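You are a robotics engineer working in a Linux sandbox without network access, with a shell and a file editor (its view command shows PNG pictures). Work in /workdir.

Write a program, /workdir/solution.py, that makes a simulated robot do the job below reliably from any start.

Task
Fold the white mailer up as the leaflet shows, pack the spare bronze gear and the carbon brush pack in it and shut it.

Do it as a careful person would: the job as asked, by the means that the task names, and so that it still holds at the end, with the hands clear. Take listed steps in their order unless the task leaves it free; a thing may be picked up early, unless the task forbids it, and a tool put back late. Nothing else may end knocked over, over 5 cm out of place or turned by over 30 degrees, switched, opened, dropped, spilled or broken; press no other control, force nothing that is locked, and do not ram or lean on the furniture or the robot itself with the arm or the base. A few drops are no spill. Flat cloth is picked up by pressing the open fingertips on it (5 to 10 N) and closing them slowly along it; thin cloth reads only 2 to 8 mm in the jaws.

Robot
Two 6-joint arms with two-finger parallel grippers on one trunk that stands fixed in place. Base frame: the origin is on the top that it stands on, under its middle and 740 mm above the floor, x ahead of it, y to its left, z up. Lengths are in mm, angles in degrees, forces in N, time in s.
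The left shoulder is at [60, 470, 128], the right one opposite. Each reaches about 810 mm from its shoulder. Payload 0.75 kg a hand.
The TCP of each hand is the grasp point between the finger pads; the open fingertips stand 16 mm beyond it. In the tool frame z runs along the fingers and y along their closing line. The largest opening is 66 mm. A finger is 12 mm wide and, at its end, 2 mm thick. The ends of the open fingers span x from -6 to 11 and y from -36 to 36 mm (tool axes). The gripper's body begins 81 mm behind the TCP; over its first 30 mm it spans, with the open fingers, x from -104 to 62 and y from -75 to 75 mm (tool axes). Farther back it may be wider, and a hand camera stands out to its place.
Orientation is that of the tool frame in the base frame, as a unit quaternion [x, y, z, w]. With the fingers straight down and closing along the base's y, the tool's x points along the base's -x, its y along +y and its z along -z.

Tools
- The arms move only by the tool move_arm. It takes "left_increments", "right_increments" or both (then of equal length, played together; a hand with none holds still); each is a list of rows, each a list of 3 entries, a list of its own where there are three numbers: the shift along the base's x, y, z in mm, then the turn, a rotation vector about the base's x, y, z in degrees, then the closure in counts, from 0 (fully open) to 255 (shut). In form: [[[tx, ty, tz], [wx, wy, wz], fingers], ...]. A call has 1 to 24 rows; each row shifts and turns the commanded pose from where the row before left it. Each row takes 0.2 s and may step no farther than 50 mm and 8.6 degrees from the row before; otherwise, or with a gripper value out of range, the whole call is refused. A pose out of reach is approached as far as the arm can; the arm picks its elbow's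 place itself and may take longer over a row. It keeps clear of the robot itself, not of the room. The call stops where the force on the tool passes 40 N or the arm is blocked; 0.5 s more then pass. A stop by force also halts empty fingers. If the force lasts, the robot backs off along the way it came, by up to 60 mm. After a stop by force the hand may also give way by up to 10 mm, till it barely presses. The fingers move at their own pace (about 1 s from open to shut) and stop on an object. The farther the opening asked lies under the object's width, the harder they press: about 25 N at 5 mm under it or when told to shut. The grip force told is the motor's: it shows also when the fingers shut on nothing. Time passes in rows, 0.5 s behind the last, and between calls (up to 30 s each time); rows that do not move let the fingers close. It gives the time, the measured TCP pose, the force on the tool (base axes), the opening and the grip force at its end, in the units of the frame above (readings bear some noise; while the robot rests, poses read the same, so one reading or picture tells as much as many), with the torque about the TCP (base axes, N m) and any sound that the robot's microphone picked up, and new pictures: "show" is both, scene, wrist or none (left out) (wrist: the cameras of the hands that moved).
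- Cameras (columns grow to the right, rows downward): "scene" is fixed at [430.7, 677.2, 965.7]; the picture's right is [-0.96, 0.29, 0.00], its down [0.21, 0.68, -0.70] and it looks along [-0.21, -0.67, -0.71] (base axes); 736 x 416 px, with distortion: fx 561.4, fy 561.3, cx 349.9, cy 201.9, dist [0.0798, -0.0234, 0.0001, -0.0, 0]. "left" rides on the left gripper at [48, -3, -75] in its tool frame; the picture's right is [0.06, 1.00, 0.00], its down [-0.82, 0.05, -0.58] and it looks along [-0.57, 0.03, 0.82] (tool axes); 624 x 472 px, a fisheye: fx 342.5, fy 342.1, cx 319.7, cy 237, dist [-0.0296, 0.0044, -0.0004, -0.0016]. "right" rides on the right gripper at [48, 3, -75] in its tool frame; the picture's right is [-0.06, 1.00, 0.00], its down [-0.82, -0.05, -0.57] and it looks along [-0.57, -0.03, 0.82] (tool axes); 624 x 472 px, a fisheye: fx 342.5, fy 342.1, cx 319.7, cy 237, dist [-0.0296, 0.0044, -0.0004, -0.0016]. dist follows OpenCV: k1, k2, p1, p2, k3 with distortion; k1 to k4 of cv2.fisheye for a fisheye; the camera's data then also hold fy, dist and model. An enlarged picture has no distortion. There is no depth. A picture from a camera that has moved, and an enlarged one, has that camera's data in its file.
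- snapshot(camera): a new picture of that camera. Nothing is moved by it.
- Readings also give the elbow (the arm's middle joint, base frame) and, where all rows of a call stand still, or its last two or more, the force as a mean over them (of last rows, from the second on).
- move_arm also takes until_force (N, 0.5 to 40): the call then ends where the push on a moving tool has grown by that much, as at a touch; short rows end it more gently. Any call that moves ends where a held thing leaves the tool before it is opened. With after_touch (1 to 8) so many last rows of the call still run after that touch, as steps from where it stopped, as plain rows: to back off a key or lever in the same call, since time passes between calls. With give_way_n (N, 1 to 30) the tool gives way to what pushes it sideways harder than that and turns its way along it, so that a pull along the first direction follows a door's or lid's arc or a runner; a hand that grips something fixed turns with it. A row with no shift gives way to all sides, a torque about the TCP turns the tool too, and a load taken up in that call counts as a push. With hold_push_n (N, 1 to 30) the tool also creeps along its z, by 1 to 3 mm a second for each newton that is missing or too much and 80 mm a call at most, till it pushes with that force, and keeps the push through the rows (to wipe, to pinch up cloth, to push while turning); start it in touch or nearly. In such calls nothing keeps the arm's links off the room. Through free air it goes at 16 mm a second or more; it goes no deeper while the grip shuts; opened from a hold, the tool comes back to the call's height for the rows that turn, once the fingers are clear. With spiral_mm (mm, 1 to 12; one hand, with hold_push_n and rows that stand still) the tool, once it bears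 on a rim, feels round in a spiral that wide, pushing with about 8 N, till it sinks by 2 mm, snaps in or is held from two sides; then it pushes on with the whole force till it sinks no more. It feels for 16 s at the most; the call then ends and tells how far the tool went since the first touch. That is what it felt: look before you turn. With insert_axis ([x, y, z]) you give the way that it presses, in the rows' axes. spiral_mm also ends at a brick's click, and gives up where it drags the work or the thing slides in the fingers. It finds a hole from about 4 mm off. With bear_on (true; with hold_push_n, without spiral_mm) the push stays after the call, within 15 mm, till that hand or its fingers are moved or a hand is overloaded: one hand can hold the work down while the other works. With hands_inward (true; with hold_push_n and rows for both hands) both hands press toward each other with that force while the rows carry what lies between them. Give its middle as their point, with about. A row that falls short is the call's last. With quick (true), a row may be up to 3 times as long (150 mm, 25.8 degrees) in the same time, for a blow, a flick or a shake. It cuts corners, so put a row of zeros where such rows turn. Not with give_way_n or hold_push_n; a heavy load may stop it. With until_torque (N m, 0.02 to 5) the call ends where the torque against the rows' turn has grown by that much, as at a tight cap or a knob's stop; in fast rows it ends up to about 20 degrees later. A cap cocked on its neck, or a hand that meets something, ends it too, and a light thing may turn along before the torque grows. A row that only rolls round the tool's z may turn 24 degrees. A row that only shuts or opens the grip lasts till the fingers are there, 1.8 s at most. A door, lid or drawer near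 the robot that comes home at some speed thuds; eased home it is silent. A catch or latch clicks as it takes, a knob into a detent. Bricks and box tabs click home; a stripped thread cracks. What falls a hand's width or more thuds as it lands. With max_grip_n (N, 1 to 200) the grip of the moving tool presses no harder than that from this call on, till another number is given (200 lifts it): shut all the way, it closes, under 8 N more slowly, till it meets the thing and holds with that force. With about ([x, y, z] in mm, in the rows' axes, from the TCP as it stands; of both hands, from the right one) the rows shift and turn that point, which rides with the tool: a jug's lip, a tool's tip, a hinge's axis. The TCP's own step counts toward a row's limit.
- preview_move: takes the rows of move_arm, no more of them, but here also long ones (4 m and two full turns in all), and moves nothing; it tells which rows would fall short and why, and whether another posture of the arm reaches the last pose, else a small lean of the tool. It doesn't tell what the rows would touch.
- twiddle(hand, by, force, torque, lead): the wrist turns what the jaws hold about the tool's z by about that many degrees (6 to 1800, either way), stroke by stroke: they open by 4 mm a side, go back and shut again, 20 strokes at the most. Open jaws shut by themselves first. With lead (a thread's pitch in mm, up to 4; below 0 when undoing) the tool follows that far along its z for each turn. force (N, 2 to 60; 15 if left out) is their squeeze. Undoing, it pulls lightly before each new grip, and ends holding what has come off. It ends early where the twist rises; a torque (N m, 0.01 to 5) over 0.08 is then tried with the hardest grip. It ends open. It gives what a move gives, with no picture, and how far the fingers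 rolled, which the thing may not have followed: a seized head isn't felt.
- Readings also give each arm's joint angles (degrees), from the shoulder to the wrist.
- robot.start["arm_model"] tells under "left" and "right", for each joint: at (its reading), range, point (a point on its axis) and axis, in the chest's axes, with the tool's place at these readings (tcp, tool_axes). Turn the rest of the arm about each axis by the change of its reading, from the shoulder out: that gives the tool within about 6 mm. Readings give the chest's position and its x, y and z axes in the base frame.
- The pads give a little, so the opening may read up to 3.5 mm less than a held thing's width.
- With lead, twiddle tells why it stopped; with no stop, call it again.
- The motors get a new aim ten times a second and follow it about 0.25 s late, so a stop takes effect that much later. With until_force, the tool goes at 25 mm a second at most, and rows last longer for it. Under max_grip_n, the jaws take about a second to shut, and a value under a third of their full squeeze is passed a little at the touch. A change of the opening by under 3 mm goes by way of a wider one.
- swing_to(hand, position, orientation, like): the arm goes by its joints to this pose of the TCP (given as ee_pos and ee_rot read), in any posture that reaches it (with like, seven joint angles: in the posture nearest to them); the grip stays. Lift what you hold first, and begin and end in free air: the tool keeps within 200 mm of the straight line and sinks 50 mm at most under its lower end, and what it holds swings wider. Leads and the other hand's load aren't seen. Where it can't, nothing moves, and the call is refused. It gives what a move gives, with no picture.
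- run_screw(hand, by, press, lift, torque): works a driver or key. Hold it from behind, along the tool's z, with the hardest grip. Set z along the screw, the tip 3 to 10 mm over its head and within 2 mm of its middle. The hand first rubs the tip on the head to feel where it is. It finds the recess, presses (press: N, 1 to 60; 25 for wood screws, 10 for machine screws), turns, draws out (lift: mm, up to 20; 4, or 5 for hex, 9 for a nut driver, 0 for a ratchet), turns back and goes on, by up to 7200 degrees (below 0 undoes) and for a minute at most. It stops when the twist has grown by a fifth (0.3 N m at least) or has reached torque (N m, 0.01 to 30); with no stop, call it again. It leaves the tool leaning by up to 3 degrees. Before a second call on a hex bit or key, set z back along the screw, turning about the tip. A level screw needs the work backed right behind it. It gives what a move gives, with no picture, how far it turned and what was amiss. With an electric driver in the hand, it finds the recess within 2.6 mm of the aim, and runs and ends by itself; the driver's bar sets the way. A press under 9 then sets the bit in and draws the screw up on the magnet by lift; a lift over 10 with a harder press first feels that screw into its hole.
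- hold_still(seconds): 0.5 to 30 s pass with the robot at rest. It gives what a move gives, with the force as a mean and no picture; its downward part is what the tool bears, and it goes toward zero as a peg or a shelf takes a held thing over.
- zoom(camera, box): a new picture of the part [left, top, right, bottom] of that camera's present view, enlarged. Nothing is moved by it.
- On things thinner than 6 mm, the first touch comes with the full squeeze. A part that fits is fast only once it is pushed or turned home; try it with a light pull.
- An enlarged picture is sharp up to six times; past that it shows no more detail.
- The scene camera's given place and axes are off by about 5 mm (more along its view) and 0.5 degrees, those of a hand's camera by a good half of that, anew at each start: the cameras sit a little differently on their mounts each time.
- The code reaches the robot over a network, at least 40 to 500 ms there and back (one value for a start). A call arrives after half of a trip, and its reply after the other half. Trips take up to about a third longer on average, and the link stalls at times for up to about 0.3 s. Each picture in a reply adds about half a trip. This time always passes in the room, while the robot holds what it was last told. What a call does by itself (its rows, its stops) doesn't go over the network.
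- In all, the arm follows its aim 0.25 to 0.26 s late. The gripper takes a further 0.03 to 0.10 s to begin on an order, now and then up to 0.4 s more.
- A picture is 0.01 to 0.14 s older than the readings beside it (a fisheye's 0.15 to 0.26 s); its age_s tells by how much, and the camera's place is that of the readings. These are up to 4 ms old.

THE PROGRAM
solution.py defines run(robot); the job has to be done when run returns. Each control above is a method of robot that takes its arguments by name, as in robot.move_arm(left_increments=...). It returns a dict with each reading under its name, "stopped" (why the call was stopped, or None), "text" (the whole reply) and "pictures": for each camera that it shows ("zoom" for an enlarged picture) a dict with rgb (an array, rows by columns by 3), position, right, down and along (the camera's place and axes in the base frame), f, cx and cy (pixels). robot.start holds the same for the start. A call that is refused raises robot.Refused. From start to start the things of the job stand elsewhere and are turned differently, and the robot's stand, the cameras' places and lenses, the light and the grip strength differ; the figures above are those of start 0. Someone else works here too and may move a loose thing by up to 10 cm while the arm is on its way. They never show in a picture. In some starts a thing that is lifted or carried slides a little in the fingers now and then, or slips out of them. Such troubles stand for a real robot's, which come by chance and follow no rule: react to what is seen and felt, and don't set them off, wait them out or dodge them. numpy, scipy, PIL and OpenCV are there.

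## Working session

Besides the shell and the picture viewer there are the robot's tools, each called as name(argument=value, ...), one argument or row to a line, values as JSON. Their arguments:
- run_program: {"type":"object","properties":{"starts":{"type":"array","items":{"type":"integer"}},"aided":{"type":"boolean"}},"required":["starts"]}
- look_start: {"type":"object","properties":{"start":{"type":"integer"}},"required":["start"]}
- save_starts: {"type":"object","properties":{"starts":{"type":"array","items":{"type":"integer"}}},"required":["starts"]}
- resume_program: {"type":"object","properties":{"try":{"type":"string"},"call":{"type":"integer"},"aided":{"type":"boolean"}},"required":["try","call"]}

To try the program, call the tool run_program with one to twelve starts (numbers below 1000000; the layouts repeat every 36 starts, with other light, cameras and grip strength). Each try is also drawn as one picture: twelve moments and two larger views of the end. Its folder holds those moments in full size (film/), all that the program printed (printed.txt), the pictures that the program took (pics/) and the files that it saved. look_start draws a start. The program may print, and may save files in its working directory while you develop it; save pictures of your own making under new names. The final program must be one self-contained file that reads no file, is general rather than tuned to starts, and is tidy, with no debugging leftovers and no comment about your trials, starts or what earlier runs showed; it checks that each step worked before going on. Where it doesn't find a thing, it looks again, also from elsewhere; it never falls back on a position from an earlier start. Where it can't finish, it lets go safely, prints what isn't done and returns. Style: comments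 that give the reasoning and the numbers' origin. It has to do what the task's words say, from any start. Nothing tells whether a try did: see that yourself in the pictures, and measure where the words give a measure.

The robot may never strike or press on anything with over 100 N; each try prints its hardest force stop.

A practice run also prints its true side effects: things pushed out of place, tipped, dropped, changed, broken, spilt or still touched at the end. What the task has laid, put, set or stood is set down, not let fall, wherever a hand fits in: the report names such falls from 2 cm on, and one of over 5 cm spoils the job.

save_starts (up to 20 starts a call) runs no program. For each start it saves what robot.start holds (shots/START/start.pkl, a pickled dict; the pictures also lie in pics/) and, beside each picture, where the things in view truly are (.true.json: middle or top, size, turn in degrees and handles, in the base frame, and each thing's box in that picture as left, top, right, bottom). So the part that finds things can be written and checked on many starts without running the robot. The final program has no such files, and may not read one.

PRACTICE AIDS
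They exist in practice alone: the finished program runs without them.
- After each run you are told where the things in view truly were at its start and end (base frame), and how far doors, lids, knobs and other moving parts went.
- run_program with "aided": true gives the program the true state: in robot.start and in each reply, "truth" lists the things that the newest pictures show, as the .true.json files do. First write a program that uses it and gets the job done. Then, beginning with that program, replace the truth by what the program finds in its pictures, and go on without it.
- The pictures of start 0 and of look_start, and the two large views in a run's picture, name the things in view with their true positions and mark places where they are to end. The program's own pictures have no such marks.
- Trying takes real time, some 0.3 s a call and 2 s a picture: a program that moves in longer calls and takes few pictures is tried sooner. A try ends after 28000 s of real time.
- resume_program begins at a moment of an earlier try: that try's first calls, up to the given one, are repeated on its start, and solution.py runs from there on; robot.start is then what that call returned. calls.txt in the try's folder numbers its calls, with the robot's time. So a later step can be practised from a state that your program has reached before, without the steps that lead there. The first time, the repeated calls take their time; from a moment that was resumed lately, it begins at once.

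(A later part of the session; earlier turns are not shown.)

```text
truly, at the end (base frame, mm): white mailer right wall top middle [232.0, 89.0, 59.0], turned to 95.2 degrees (shut 90.0, open 0.0); white mailer left wall top middle [227.0, -72.0, 59.0], turned to 94.9 degrees (shut 90.0, open 0.0); white mailer right front ear middle [262.0, 88.0, 31.0], turned to 89.4 degrees (shut 90.0, open 0.0); white mailer left front ear middle [257.0, -73.0, 31.0], turned to 89.4 degrees (shut 90.0, open 0.0); white mailer right outer wall middle [232.0, 92.0, 31.0], turned to 89.5 degrees (shut 90.0, open 0.0); white mailer left outer wall middle [227.0, -75.0, 31.0], turned to 89.5 degrees (shut 90.0, open 0.0); white mailer right lid wing middle [230.0, 78.0, 36.0], turned to 97.4 degrees (shut 90.0, open 0.0); white mailer right inner wall middle [232.0, 85.0, 31.0], turned to 84.1 degrees (shut 90.0, open 0.0); white mailer left inner wall middle [227.0, -68.0, 31.0], turned to 84.4 degrees (shut 90.0, open 0.0); white mailer left lid wing middle [226.0, -59.0, 37.0], turned to 103.0 degrees (shut 90.0, open 0.0); white mailer lid middle [229.0, 8.0, 57.0], turned to 91.5 degrees (shut 90.0, open 0.0); white mailer front wall middle [281.0, 7.0, 30.0], turned to 85.0 degrees (shut 90.0, open 0.0); white mailer tuck flap middle [276.0, 7.0, 29.0], turned to 87.9 degrees (shut 90.0, open 0.0); white mailer back wall middle [181.0, 10.0, 31.0], turned to 91.3 degrees (shut 90.0, open 0.0)
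truly, parts that move: white mailer front wall turns from 90 (shut) to 0 (open) degrees: 0 at the start, 0 to 146.5 on the way, 85 at the end; white mailer right front ear turns from 90 (shut) to 0 (open) degrees: -0 at the start, -24.7 to 172 on the way, 89.4 at the end; white mailer left front ear turns from 90 (shut) to 0 (open) degrees: -0 at the start, -24.7 to 172 on the way, 89.4 at the end; white mailer right outer wall turns from 90 (shut) to 0 (open) degrees: -0 at the start, -0.7 to 90.4 on the way, 89.5 at the end; white mailer right wall top turns from 90 (shut) to 0 (open) degrees: -0 at the start, -0.5 to 116.9 on the way, 95.2 at the end; white mailer right inner wall turns from 90 (shut) to 0 (open) degrees: -0 at the start, -34.8 to 104.4 on the way, 84.1 at the end; white mailer left outer wall turns from 90 (shut) to 0 (open) degrees: -0 at the start, -0.4 to 90.4 on the way, 89.5 at the end; white mailer left wall top turns from 90 (shut) to 0 (open) degrees: -0 at the start, -0.3 to 118.5 on the way, 94.9 at the end
The mailer is folded, packed and shut.

start 389: the program ran to its end; ended at 771 s after 386 calls; force stops 0; side effects: none; picture: runs/098_start389/film.png
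truly, at the start (base frame, mm): white mailer middle [198.0, 109.0, 2.0], turned 124.0 degrees; spare bronze gear middle [242.0, -245.0, 8.0], turned 131.0 degrees; white mailer inside top [195.0, 107.0, 3.0], turned 124.0 degrees; white mailer left front ear middle [318.0, 68.0, 2.0], turned to -0.0 degrees (shut 90.0, open 0.0); white mailer left wall top middle [279.0, -11.0, 2.0], turned to -0.0 degrees (shut 90.0, open 0.0); white mailer left outer wall middle [261.0, 16.0, 2.0], turned to -0.0 degrees (shut 90.0, open 0.0); white mailer left inner wall middle [296.0, -37.0, 2.0], turned to -0.0 degrees (shut 90.0, open 0.0); white mailer front wall middle [263.0, 152.0, 2.0], turned to 0.0 degrees (shut 90.0, open 0.0); white mailer left back ear middle [191.0, -18.0, 2.0], turned to 0.0 degrees (shut 90.0, open 0.0); white mailer back wall middle [133.0, 65.0, 2.0], turned to -0.0 degrees (shut 90.0, open 0.0); white mailer right front ear middle [205.0, 236.0, 2.0], turned to -0.0 degrees (shut 90.0, open 0.0); white mailer left lid wing middle [122.0, -54.0, 2.0], turned to 0.0 degrees (shut 90.0, open 0.0); white mailer right outer wall middle [135.0, 202.0, 2.0], turned to -0.0 degrees (shut 90.0, open 0.0); white mailer lid middle [70.0, 23.0, 2.0], turned to -0.0 degrees (shut 90.0, open 0.0); white mailer right back ear middle [78.0, 150.0, 2.0], turned to 0.0 degrees (shut 90.0, open 0.0); white mailer right wall top middle [117.0, 229.0, 2.0], turned to -0.0 degrees (shut 90.0, open 0.0)
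truly, at the end (base frame, mm): white mailer middle [247.0, 1.0, 2.0], turned 94.0 degrees; spare bronze gear middle [243.0, -339.0, 8.0], turned 136.0 degrees; white mailer inside top [243.0, 1.0, 3.0], turned 94.0 degrees; carbon brush pack middle [162.0, -322.0, 9.0], turned -150.0 degrees; white mailer left wall top middle [254.0, -119.0, 51.0], turned to 17.5 degrees (shut 90.0, open 0.0); white mailer left lid wing middle [183.0, -96.0, 105.0], turned to 3.0 degrees (shut 90.0, open 0.0); white mailer left inner wall middle [253.0, -94.0, 64.0], turned to 89.1 degrees (shut 90.0, open 0.0); white mailer right lid wing middle [170.0, 90.0, 105.0], turned to 0.1 degrees (shut 90.0, open 0.0); white mailer right inner wall middle [235.0, 177.0, 4.0], turned to 0.5 degrees (shut 90.0, open 0.0); white mailer left outer wall middle [253.0, -100.0, 25.0], turned to 51.9 degrees (shut 90.0, open 0.0); white mailer right wall top middle [237.0, 146.0, 3.0], turned to 0.8 degrees (shut 90.0, open 0.0); white mailer left front ear middle [286.0, -78.0, 33.0], turned to 86.3 degrees (shut 90.0, open 0.0); white mailer right front ear middle [276.0, 84.0, 33.0], turned to 89.4 degrees (shut 90.0, open 0.0); white mailer left back ear middle [219.0, -81.0, 32.0], turned to 87.7 degrees (shut 90.0, open 0.0); white mailer right back ear middle [208.0, 82.0, 32.0], turned to 81.0 degrees (shut 90.0, open 0.0); white mailer right outer wall middle [239.0, 114.0, 2.0], turned to 0.9 degrees (shut 90.0, open 0.0)
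truly, parts that move: white mailer left front ear turns from 90 (shut) to 0 (open) degrees: -0 at the start, -24.4 to 172 on the way, 86.3 at the end; white mailer left wall top turns from 90 (shut) to 0 (open) degrees: -0 at the start, -14.3 to 102.6 on the way, 17.5 at the end; white mailer left outer wall turns from 90 (shut) to 0 (open) degrees: -0 at the start, -0.1 to 90.5 on the way, 51.9 at the end; white mailer left inner wall turns from 90 (shut) to 0 (open) degrees: -0 at the start, -14.4 to 149.9 on the way, 89.1 at the end; white mailer front wall turns from 90 (shut) to 0 (open) degrees: 0 at the start, 0 to 146.4 on the way, 76.8 at the end; white mailer left back ear turns from 90 (shut) to 0 (open) degrees: 0 at the start, -15.7 to 171.2 on the way, 87.7 at the end; white mailer back wall turns from 90 (shut) to 0 (open) degrees: -0 at the start, -0 to 145.5 on the way, 80 at the end; white mailer right front ear turns from 90 (shut) to 0 (open) degrees: -0 at the start, -24.4 to 172 on the way, 89.4 at the end
Stopped: the right side wall has not worked. Not done: roll the side walls over; pack the gear and the brush pack; shut the lid

start 390: the program ran to its end; ended at 797 s after 387 calls; force stops 0; side effects: none; picture: runs/098_start390/film.png
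truly, at the start (base frame, mm): white mailer middle [249.0, 65.0, 2.0], turned 73.0 degrees; spare bronze gear middle [271.0, -242.0, 8.0], turned -104.0 degrees; white mailer inside top [246.0, 67.0, 3.0], turned 73.0 degrees; carbon brush pack middle [117.0, -253.0, 9.0], turned 9.0 degrees; white mailer front wall middle [324.0, 43.0, 2.0], turned to 0.0 degrees (shut 90.0, open 0.0); white mailer right front ear middle [352.0, 140.0, 2.0], turned to -0.0 degrees (shut 90.0, open 0.0); white mailer left front ear middle [293.0, -54.0, 2.0], turned to -0.0 degrees (shut 90.0, open 0.0); white mailer right outer wall middle [282.0, 173.0, 2.0], turned to -0.0 degrees (shut 90.0, open 0.0); white mailer left outer wall middle [217.0, -42.0, 2.0], turned to -0.0 degrees (shut 90.0, open 0.0); white mailer right wall top middle [292.0, 204.0, 2.0], turned to -0.0 degrees (shut 90.0, open 0.0); white mailer left wall top middle [207.0, -73.0, 2.0], turned to -0.0 degrees (shut 90.0, open 0.0); white mailer back wall middle [175.0, 88.0, 2.0], turned to -0.0 degrees (shut 90.0, open 0.0); white mailer left inner wall middle [198.0, -103.0, 2.0], turned to -0.0 degrees (shut 90.0, open 0.0); white mailer right inner wall middle [301.0, 234.0, 2.0], turned to -0.0 degrees (shut 90.0, open 0.0); white mailer right back ear middle [206.0, 184.0, 2.0], turned to 0.0 degrees (shut 90.0, open 0.0); white mailer left back ear middle [147.0, -9.0, 2.0], turned to 0.0 degrees (shut 90.0, open 0.0)
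truly, at the end (base frame, mm): white mailer right wall top middle [229.0, 88.0, 59.0], turned to 95.1 degrees (shut 90.0, open 0.0); white mailer left wall top middle [228.0, -73.0, 59.0], turned to 94.8 degrees (shut 90.0, open 0.0); white mailer right front ear middle [259.0, 88.0, 31.0], turned to 89.4 degrees (shut 90.0, open 0.0); white mailer left front ear middle [258.0, -73.0, 31.0], turned to 89.4 degrees (shut 90.0, open 0.0); white mailer right outer wall middle [229.0, 91.0, 31.0], turned to 89.5 degrees (shut 90.0, open 0.0); white mailer left outer wall middle [228.0, -76.0, 31.0], turned to 89.6 degrees (shut 90.0, open 0.0); white mailer right lid wing middle [228.0, 78.0, 36.0], turned to 95.8 degrees (shut 90.0, open 0.0); white mailer right inner wall middle [229.0, 84.0, 31.0], turned to 84.2 degrees (shut 90.0, open 0.0); white mailer left inner wall middle [228.0, -69.0, 31.0], turned to 85.3 degrees (shut 90.0, open 0.0); white mailer left lid wing middle [227.0, -60.0, 37.0], turned to 103.2 degrees (shut 90.0, open 0.0); white mailer lid middle [228.0, 8.0, 57.0], turned to 91.5 degrees (shut 90.0, open 0.0); white mailer front wall middle [280.0, 7.0, 30.0], turned to 85.1 degrees (shut 90.0, open 0.0); white mailer tuck flap middle [275.0, 7.0, 29.0], turned to 87.9 degrees (shut 90.0, open 0.0); white mailer back wall middle [180.0, 8.0, 31.0], turned to 91.3 degrees (shut 90.0, open 0.0)
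truly, parts that move: white mailer front wall turns from 90 (shut) to 0 (open) degrees: 0 at the start, 0 to 145.7 on the way, 85.1 at the end; white mailer right front ear turns from 90 (shut) to 0 (open) degrees: -0 at the start, -29.1 to 172 on the way, 89.4 at the end; white mailer left front ear turns from 90 (shut) to 0 (open) degrees: -0 at the start, -22.1 to 172 on the way, 89.4 at the end; white mailer right outer wall turns from 90 (shut) to 0 (open) degrees: -0 at the start, -1.7 to 90.3 on the way, 89.5 at the end; white mailer left outer wall turns from 90 (shut) to 0 (open) degrees: -0 at the start, -0.1 to 90.5 on the way, 89.6 at the end; white mailer right wall top turns from 90 (shut) to 0 (open) degrees: -0 at the start, -0.5 to 113.4 on the way, 95.1 at the end; white mailer left wall top turns from 90 (shut) to 0 (open) degrees: -0 at the start, -0.2 to 118.5 on the way, 94.8 at the end; white mailer back wall turns from 90 (shut) to 0 (open) degrees: -0 at the start, -0 to 145.4 on the way, 91.3 at the end
The mailer is folded, packed and shut.

start 393: the program ran to its end; ended at 683 s after 387 calls; force stops 0; side effects: none; picture: runs/098_start393/film.png
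truly, at the start (base frame, mm): white mailer middle [195.0, 60.0, 2.0], turned 93.0 degrees; spare bronze gear middle [37.0, -129.0, 8.0], turned -55.0 degrees; white mailer inside top [191.0, 60.0, 3.0], turned 93.0 degrees; carbon brush pack middle [96.0, -293.0, 9.0], turned -30.0 degrees; white mailer front wall middle [273.0, 64.0, 2.0], turned to 0.0 degrees (shut 90.0, open 0.0); white mailer left front ear middle [276.0, -38.0, 2.0], turned to -0.0 degrees (shut 90.0, open 0.0); white mailer right front ear middle [267.0, 165.0, 2.0], turned to -0.0 degrees (shut 90.0, open 0.0); white mailer left outer wall middle [200.0, -52.0, 2.0], turned to -0.0 degrees (shut 90.0, open 0.0); white mailer left wall top middle [202.0, -85.0, 2.0], turned to -0.0 degrees (shut 90.0, open 0.0); white mailer left inner wall middle [203.0, -116.0, 2.0], turned to -0.0 degrees (shut 90.0, open 0.0); white mailer right outer wall middle [190.0, 172.0, 2.0], turned to -0.0 degrees (shut 90.0, open 0.0); white mailer back wall middle [117.0, 56.0, 2.0], turned to -0.0 degrees (shut 90.0, open 0.0); white mailer right wall top middle [188.0, 205.0, 2.0], turned to -0.0 degrees (shut 90.0, open 0.0); white mailer left back ear middle [123.0, -45.0, 2.0], turned to 0.0 degrees (shut 90.0, open 0.0); white mailer right inner wall middle [187.0, 236.0, 2.0], turned to -0.0 degrees (shut 90.0, open 0.0); white mailer right back ear middle [114.0, 157.0, 2.0], turned to 0.0 degrees (shut 90.0, open 0.0)
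truly, at the end (base frame, mm): white mailer right wall top middle [222.0, 86.0, 59.0], turned to 95.0 degrees (shut 90.0, open 0.0); white mailer left wall top middle [211.0, -74.0, 59.0], turned to 94.9 degrees (shut 90.0, open 0.0); white mailer right front ear middle [252.0, 84.0, 31.0], turned to 89.4 degrees (shut 90.0, open 0.0); white mailer left front ear middle [242.0, -76.0, 31.0], turned to 89.4 degrees (shut 90.0, open 0.0); white mailer right outer wall middle [222.0, 89.0, 31.0], turned to 89.5 degrees (shut 90.0, open 0.0); white mailer right lid wing middle [220.0, 77.0, 36.0], turned to 93.2 degrees (shut 90.0, open 0.0); white mailer right inner wall middle [222.0, 82.0, 31.0], turned to 84.3 degrees (shut 90.0, open 0.0); white mailer left outer wall middle [211.0, -78.0, 31.0], turned to 89.6 degrees (shut 90.0, open 0.0); white mailer left inner wall middle [212.0, -71.0, 31.0], turned to 85.4 degrees (shut 90.0, open 0.0); white mailer left lid wing middle [211.0, -61.0, 37.0], turned to 103.2 degrees (shut 90.0, open 0.0); white mailer lid middle [217.0, 6.0, 57.0], turned to 91.5 degrees (shut 90.0, open 0.0); white mailer front wall middle [268.0, 2.0, 30.0], turned to 85.0 degrees (shut 90.0, open 0.0); white mailer tuck flap middle [263.0, 3.0, 29.0], turned to 87.9 degrees (shut 90.0, open 0.0); white mailer back wall middle [169.0, 9.0, 31.0], turned to 91.3 degrees (shut 90.0, open 0.0)
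truly, parts that move: white mailer front wall turns from 90 (shut) to 0 (open) degrees: 0 at the start, 0 to 145.5 on the way, 85 at the end; white mailer left front ear turns from 90 (shut) to 0 (open) degrees: -0 at the start, -22.3 to 172 on the way, 89.4 at the end; white mailer right front ear turns from 90 (shut) to 0 (open) degrees: -0 at the start, -22.3 to 172 on the way, 89.4 at the end; white mailer left outer wall turns from 90 (shut) to 0 (open) degrees: -0 at the start, -0.2 to 90.5 on the way, 89.6 at the end; white mailer left wall top turns from 90 (shut) to 0 (open) degrees: -0 at the start, -0.2 to 121.8 on the way, 94.9 at the end; white mailer left inner wall turns from 90 (shut) to 0 (open) degrees: -0 at the start, -42.2 to 98.3 on the way, 85.4 at the end; white mailer right outer wall turns from 90 (shut) to 0 (open) degrees: -0 at the start, -0.2 to 90.4 on the way, 89.5 at the end; white mailer back wall turns from 90 (shut) to 0 (open) degrees: -0 at the start, -0 to 144.3 on the way, 91.3 at the end
The mailer is folded, packed and shut.

start 398: the program ran to its end; ended at 780 s after 391 calls; force stops 0; side effects: none; picture: runs/098_start398/film.png
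truly, at the start (base frame, mm): white mailer middle [201.0, 163.0, 2.0], turned 60.0 degrees; spare bronze gear middle [39.0, -128.0, 8.0], turned 49.0 degrees; white mailer inside top [197.0, 165.0, 3.0], turned 60.0 degrees; carbon brush pack middle [169.0, -112.0, 9.0], turned 91.0 degrees; white mailer left front ear middle [217.0, 37.0, 2.0], turned to -0.0 degrees (shut 90.0, open 0.0); white mailer front wall middle [268.0, 124.0, 2.0], turned to 0.0 degrees (shut 90.0, open 0.0); white mailer right inner wall middle [289.0, 315.0, 2.0], turned to -0.0 degrees (shut 90.0, open 0.0); white mailer right wall top middle [273.0, 288.0, 2.0], turned to -0.0 degrees (shut 90.0, open 0.0); white mailer right front ear middle [318.0, 212.0, 2.0], turned to -0.0 degrees (shut 90.0, open 0.0); white mailer right outer wall middle [257.0, 260.0, 2.0], turned to -0.0 degrees (shut 90.0, open 0.0); white mailer left outer wall middle [145.0, 65.0, 2.0], turned to -0.0 degrees (shut 90.0, open 0.0); white mailer left wall top middle [129.0, 37.0, 2.0], turned to -0.0 degrees (shut 90.0, open 0.0); white mailer left inner wall middle [113.0, 10.0, 2.0], turned to -0.0 degrees (shut 90.0, open 0.0); white mailer right back ear middle [185.0, 288.0, 2.0], turned to 0.0 degrees (shut 90.0, open 0.0); white mailer back wall middle [133.0, 202.0, 2.0], turned to -0.0 degrees (shut 90.0, open 0.0); white mailer right lid wing middle [113.0, 320.0, 2.0], turned to 0.0 degrees (shut 90.0, open 0.0)
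truly, at the end (base frame, mm): white mailer middle [226.0, 9.0, 1.0], turned 89.0 degrees; white mailer right wall top middle [227.0, 89.0, 59.0], turned to 94.9 degrees (shut 90.0, open 0.0); white mailer left wall top middle [225.0, -72.0, 59.0], turned to 94.4 degrees (shut 90.0, open 0.0); white mailer left front ear middle [255.0, -72.0, 31.0], turned to 89.4 degrees (shut 90.0, open 0.0); white mailer right front ear middle [257.0, 88.0, 31.0], turned to 89.4 degrees (shut 90.0, open 0.0); white mailer right outer wall middle [227.0, 92.0, 31.0], turned to 89.5 degrees (shut 90.0, open 0.0); white mailer left outer wall middle [225.0, -75.0, 31.0], turned to 89.5 degrees (shut 90.0, open 0.0); white mailer right lid wing middle [226.0, 79.0, 36.0], turned to 95.4 degrees (shut 90.0, open 0.0); white mailer right inner wall middle [227.0, 85.0, 31.0], turned to 84.4 degrees (shut 90.0, open 0.0); white mailer left inner wall middle [225.0, -68.0, 31.0], turned to 84.9 degrees (shut 90.0, open 0.0); white mailer left lid wing middle [224.0, -59.0, 37.0], turned to 103.0 degrees (shut 90.0, open 0.0); white mailer lid middle [226.0, 9.0, 57.0], turned to 91.5 degrees (shut 90.0, open 0.0); white mailer front wall middle [278.0, 8.0, 30.0], turned to 84.9 degrees (shut 90.0, open 0.0); white mailer tuck flap middle [273.0, 8.0, 29.0], turned to 87.9 degrees (shut 90.0, open 0.0); white mailer back wall middle [178.0, 9.0, 31.0], turned to 91.3 degrees (shut 90.0, open 0.0)
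truly, parts that move: white mailer left front ear turns from 90 (shut) to 0 (open) degrees: -0 at the start, -21.2 to 172 on the way, 89.4 at the end; white mailer front wall turns from 90 (shut) to 0 (open) degrees: 0 at the start, 0 to 145.2 on the way, 84.9 at the end; white mailer right inner wall turns from 90 (shut) to 0 (open) degrees: -0 at the start, -34.8 to 109.4 on the way, 84.4 at the end; white mailer right wall top turns from 90 (shut) to 0 (open) degrees: -0 at the start, -0.5 to 116.5 on the way, 94.9 at the end; white mailer right front ear turns from 90 (shut) to 0 (open) degrees: -0 at the start, -21.2 to 172 on the way, 89.4 at the end; white mailer right outer wall turns from 90 (shut) to 0 (open) degrees: -0 at the start, -0.3 to 90.1 on the way, 89.5 at the end; white mailer left outer wall turns from 90 (shut) to 0 (open) degrees: -0 at the start, -0.1 to 90.4 on the way, 89.5 at the end; white mailer left wall top turns from 90 (shut) to 0 (open) degrees: -0 at the start, -0.2 to 111.7 on the way, 94.4 at the end
The mailer is folded, packed and shut.

start 400: the program ran to its end; ended at 799 s after 376 calls; force stops 0; side effects: none; picture: runs/098_start400/film.png
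truly, at the start (base frame, mm): white mailer middle [271.0, 137.0, 2.0], turned 95.0 degrees; spare bronze gear middle [151.0, -163.0, 8.0], turned -1.0 degrees; white mailer inside top [267.0, 137.0, 3.0], turned 95.0 degrees; white mailer front wall middle [348.0, 143.0, 2.0], turned to 0.0 degrees (shut 90.0, open 0.0); white mailer right front ear middle [339.0, 244.0, 2.0], turned to -0.0 degrees (shut 90.0, open 0.0); white mailer right outer wall middle [262.0, 249.0, 2.0], turned to -0.0 degrees (shut 90.0, open 0.0); white mailer left front ear middle [355.0, 42.0, 2.0], turned to -0.0 degrees (shut 90.0, open 0.0); white mailer left inner wall middle [285.0, -38.0, 2.0], turned to -0.0 degrees (shut 90.0, open 0.0); white mailer back wall middle [193.0, 131.0, 2.0], turned to -0.0 degrees (shut 90.0, open 0.0); white mailer left outer wall middle [280.0, 25.0, 2.0], turned to -0.0 degrees (shut 90.0, open 0.0); white mailer right wall top middle [260.0, 282.0, 2.0], turned to -0.0 degrees (shut 90.0, open 0.0); white mailer right back ear middle [187.0, 232.0, 2.0], turned to 0.0 degrees (shut 90.0, open 0.0); white mailer left wall top middle [282.0, -7.0, 2.0], turned to -0.0 degrees (shut 90.0, open 0.0); white mailer right inner wall middle [257.0, 313.0, 2.0], turned to -0.0 degrees (shut 90.0, open 0.0); white mailer left back ear middle [203.0, 30.0, 2.0], turned to 0.0 degrees (shut 90.0, open 0.0); white mailer lid middle [117.0, 125.0, 2.0], turned to -0.0 degrees (shut 90.0, open 0.0)
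truly, at the end (base frame, mm): white mailer right wall top middle [231.0, 83.0, 59.0], turned to 94.9 degrees (shut 90.0, open 0.0); white mailer left wall top middle [200.0, -74.0, 59.0], turned to 94.7 degrees (shut 90.0, open 0.0); white mailer right front ear middle [261.0, 77.0, 31.0], turned to 89.4 degrees (shut 90.0, open 0.0); white mailer right outer wall middle [232.0, 86.0, 31.0], turned to 89.5 degrees (shut 90.0, open 0.0); white mailer left front ear middle [230.0, -80.0, 31.0], turned to 89.4 degrees (shut 90.0, open 0.0); white mailer right lid wing middle [228.0, 73.0, 36.0], turned to 95.6 degrees (shut 90.0, open 0.0); white mailer right inner wall middle [230.0, 79.0, 31.0], turned to 84.4 degrees (shut 90.0, open 0.0); white mailer left outer wall middle [200.0, -78.0, 31.0], turned to 89.6 degrees (shut 90.0, open 0.0); white mailer left inner wall middle [201.0, -71.0, 31.0], turned to 85.5 degrees (shut 90.0, open 0.0); white mailer left lid wing middle [202.0, -61.0, 37.0], turned to 103.0 degrees (shut 90.0, open 0.0); white mailer lid middle [216.0, 4.0, 57.0], turned to 91.5 degrees (shut 90.0, open 0.0); white mailer front wall middle [266.0, -6.0, 30.0], turned to 84.9 degrees (shut 90.0, open 0.0); white mailer tuck flap middle [261.0, -5.0, 29.0], turned to 87.9 degrees (shut 90.0, open 0.0); white mailer back wall middle [168.0, 14.0, 31.0], turned to 91.3 degrees (shut 90.0, open 0.0)
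truly, parts that move: white mailer front wall turns from 90 (shut) to 0 (open) degrees: 0 at the start, 0 to 145.8 on the way, 84.9 at the end; white mailer right front ear turns from 90 (shut) to 0 (open) degrees: -0 at the start, -22.5 to 172 on the way, 89.4 at the end; white mailer right outer wall turns from 90 (shut) to 0 (open) degrees: -0 at the start, -0.3 to 90.4 on the way, 89.5 at the end; white mailer left front ear turns from 90 (shut) to 0 (open) degrees: -0 at the start, -22.5 to 172 on the way, 89.4 at the end; white mailer left inner wall turns from 90 (shut) to 0 (open) degrees: -0 at the start, -35 to 107.9 on the way, 85.5 at the end; white mailer back wall turns from 90 (shut) to 0 (open) degrees: -0 at the start, -0 to 144.8 on the way, 91.3 at the end; white mailer left outer wall turns from 90 (shut) to 0 (open) degrees: -0 at the start, -0.1 to 90.4 on the way, 89.6 at the end; white mailer right wall top turns from 90 (shut) to 0 (open) degrees: -0 at the start, -0.4 to 112.4 on the way, 94.9 at the end
The mailer is folded, packed and shut.

start 401: the program ran to its end; ended at 822 s after 383 calls; force stops 0; side effects: none; picture: runs/098_start401/film.png
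truly, at the start (base frame, mm): white mailer middle [221.0, 126.0, 2.0], turned 103.0 degrees; spare bronze gear middle [156.0, -218.0, 8.0], turned -158.0 degrees; white mailer inside top [217.0, 125.0, 3.0], turned 103.0 degrees; carbon brush pack middle [37.0, -128.0, 9.0], turned -50.0 degrees; white mailer left inner wall middle [261.0, -45.0, 2.0], turned to -0.0 degrees (shut 90.0, open 0.0); white mailer left wall top middle [254.0, -15.0, 2.0], turned to -0.0 degrees (shut 90.0, open 0.0); white mailer left outer wall middle [246.0, 17.0, 2.0], turned to -0.0 degrees (shut 90.0, open 0.0); white mailer right front ear middle [272.0, 242.0, 2.0], turned to -0.0 degrees (shut 90.0, open 0.0); white mailer front wall middle [296.0, 144.0, 2.0], turned to 0.0 degrees (shut 90.0, open 0.0); white mailer left front ear middle [318.0, 45.0, 2.0], turned to -0.0 degrees (shut 90.0, open 0.0); white mailer left back ear middle [169.0, 10.0, 2.0], turned to 0.0 degrees (shut 90.0, open 0.0); white mailer right outer wall middle [195.0, 236.0, 2.0], turned to -0.0 degrees (shut 90.0, open 0.0); white mailer left lid wing middle [92.0, 0.0, 2.0], turned to 0.0 degrees (shut 90.0, open 0.0); white mailer right wall top middle [187.0, 267.0, 2.0], turned to -0.0 degrees (shut 90.0, open 0.0); white mailer right inner wall middle [180.0, 298.0, 2.0], turned to -0.0 degrees (shut 90.0, open 0.0); white mailer back wall middle [145.0, 108.0, 2.0], turned to -0.0 degrees (shut 90.0, open 0.0)
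truly, at the end (base frame, mm): white mailer left wall top middle [223.0, -73.0, 59.0], turned to 94.8 degrees (shut 90.0, open 0.0); white mailer right wall top middle [220.0, 88.0, 59.0], turned to 95.0 degrees (shut 90.0, open 0.0); white mailer left front ear middle [253.0, -72.0, 31.0], turned to 89.4 degrees (shut 90.0, open 0.0); white mailer right front ear middle [250.0, 88.0, 31.0], turned to 89.4 degrees (shut 90.0, open 0.0); white mailer left outer wall middle [223.0, -76.0, 31.0], turned to 89.5 degrees (shut 90.0, open 0.0); white mailer right outer wall middle [220.0, 91.0, 31.0], turned to 89.5 degrees (shut 90.0, open 0.0); white mailer left inner wall middle [223.0, -69.0, 31.0], turned to 84.9 degrees (shut 90.0, open 0.0); white mailer left lid wing middle [222.0, -60.0, 37.0], turned to 103.2 degrees (shut 90.0, open 0.0); white mailer right inner wall middle [220.0, 84.0, 31.0], turned to 84.3 degrees (shut 90.0, open 0.0); white mailer right lid wing middle [219.0, 75.0, 37.0], turned to 101.7 degrees (shut 90.0, open 0.0); white mailer lid middle [221.0, 7.0, 57.0], turned to 91.5 degrees (shut 90.0, open 0.0); white mailer front wall middle [273.0, 8.0, 30.0], turned to 85.1 degrees (shut 90.0, open 0.0); white mailer tuck flap middle [268.0, 8.0, 29.0], turned to 87.9 degrees (shut 90.0, open 0.0); white mailer back wall middle [173.0, 7.0, 31.0], turned to 91.3 degrees (shut 90.0, open 0.0)
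truly, parts that move: white mailer left inner wall turns from 90 (shut) to 0 (open) degrees: -0 at the start, -42.3 to 109.7 on the way, 84.9 at the end; white mailer left wall top turns from 90 (shut) to 0 (open) degrees: -0 at the start, -0.1 to 118.4 on the way, 94.8 at the end; white mailer left outer wall turns from 90 (shut) to 0 (open) degrees: -0 at the start, -0.7 to 90.4 on the way, 89.5 at the end; white mailer right front ear turns from 90 (shut) to 0 (open) degrees: -0 at the start, -21.8 to 172 on the way, 89.4 at the end; white mailer front wall turns from 90 (shut) to 0 (open) degrees: 0 at the start, 0 to 145.6 on the way, 85.1 at the end; white mailer left front ear turns from 90 (shut) to 0 (open) degrees: -0 at the start, -21.8 to 172 on the way, 89.4 at the end; white mailer left back ear turns from 90 (shut) to 0 (open) degrees: 0 at the start, -14.5 to 167.7 on the way, 89.4 at the end; white mailer right outer wall turns from 90 (shut) to 0 (open) degrees: -0 at the start, -0.5 to 90.4 on the way, 89.5 at the end
The mailer is folded, packed and shut.
```

```bash
cd /workdir; cmp solution.py bak/final_098.py && echo same; ls runs | tail -15; ls runs/098_start389 runs/098_start389/film; cat runs/098_start389/printed.txt; wc -l src/*.py
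```

```text
same
095_start381
096_start381
097_start381
098_start382
098_start383
098_start384
098_start386
098_start387
098_start388
098_start389
098_start390
098_start393
098_start398
098_start400
098_start401
runs/098_start389:
calls.txt
film
film.png
pics
printed.txt
solution.py

runs/098_start389/film:
00_0s.png
01_36s.png
02_58s.png
03_96s.png
04_136s.png
05_171s.png
06_238s.png
07_300s.png
08_433s.png
09_609s.png
10_677s.png
11_771s.png
Stopped: the right side wall has not worked. Not done: roll the side walls over; pack the gear and the brush pack; shut the lid
    96 src/10_geometry.py
    88 src/20_mailer.py
   141 src/30_arm.py
   275 src/40_tracker.py
   119 src/45_finding.py
   159 src/50_rig.py
   150 src/60_moves.py
   112 src/62_looking.py
   210 src/65_items.py
   305 src/70_walls.py
   118 src/75_hems.py
   153 src/80_lid.py
   176 src/90_job.py
  2102 total
```

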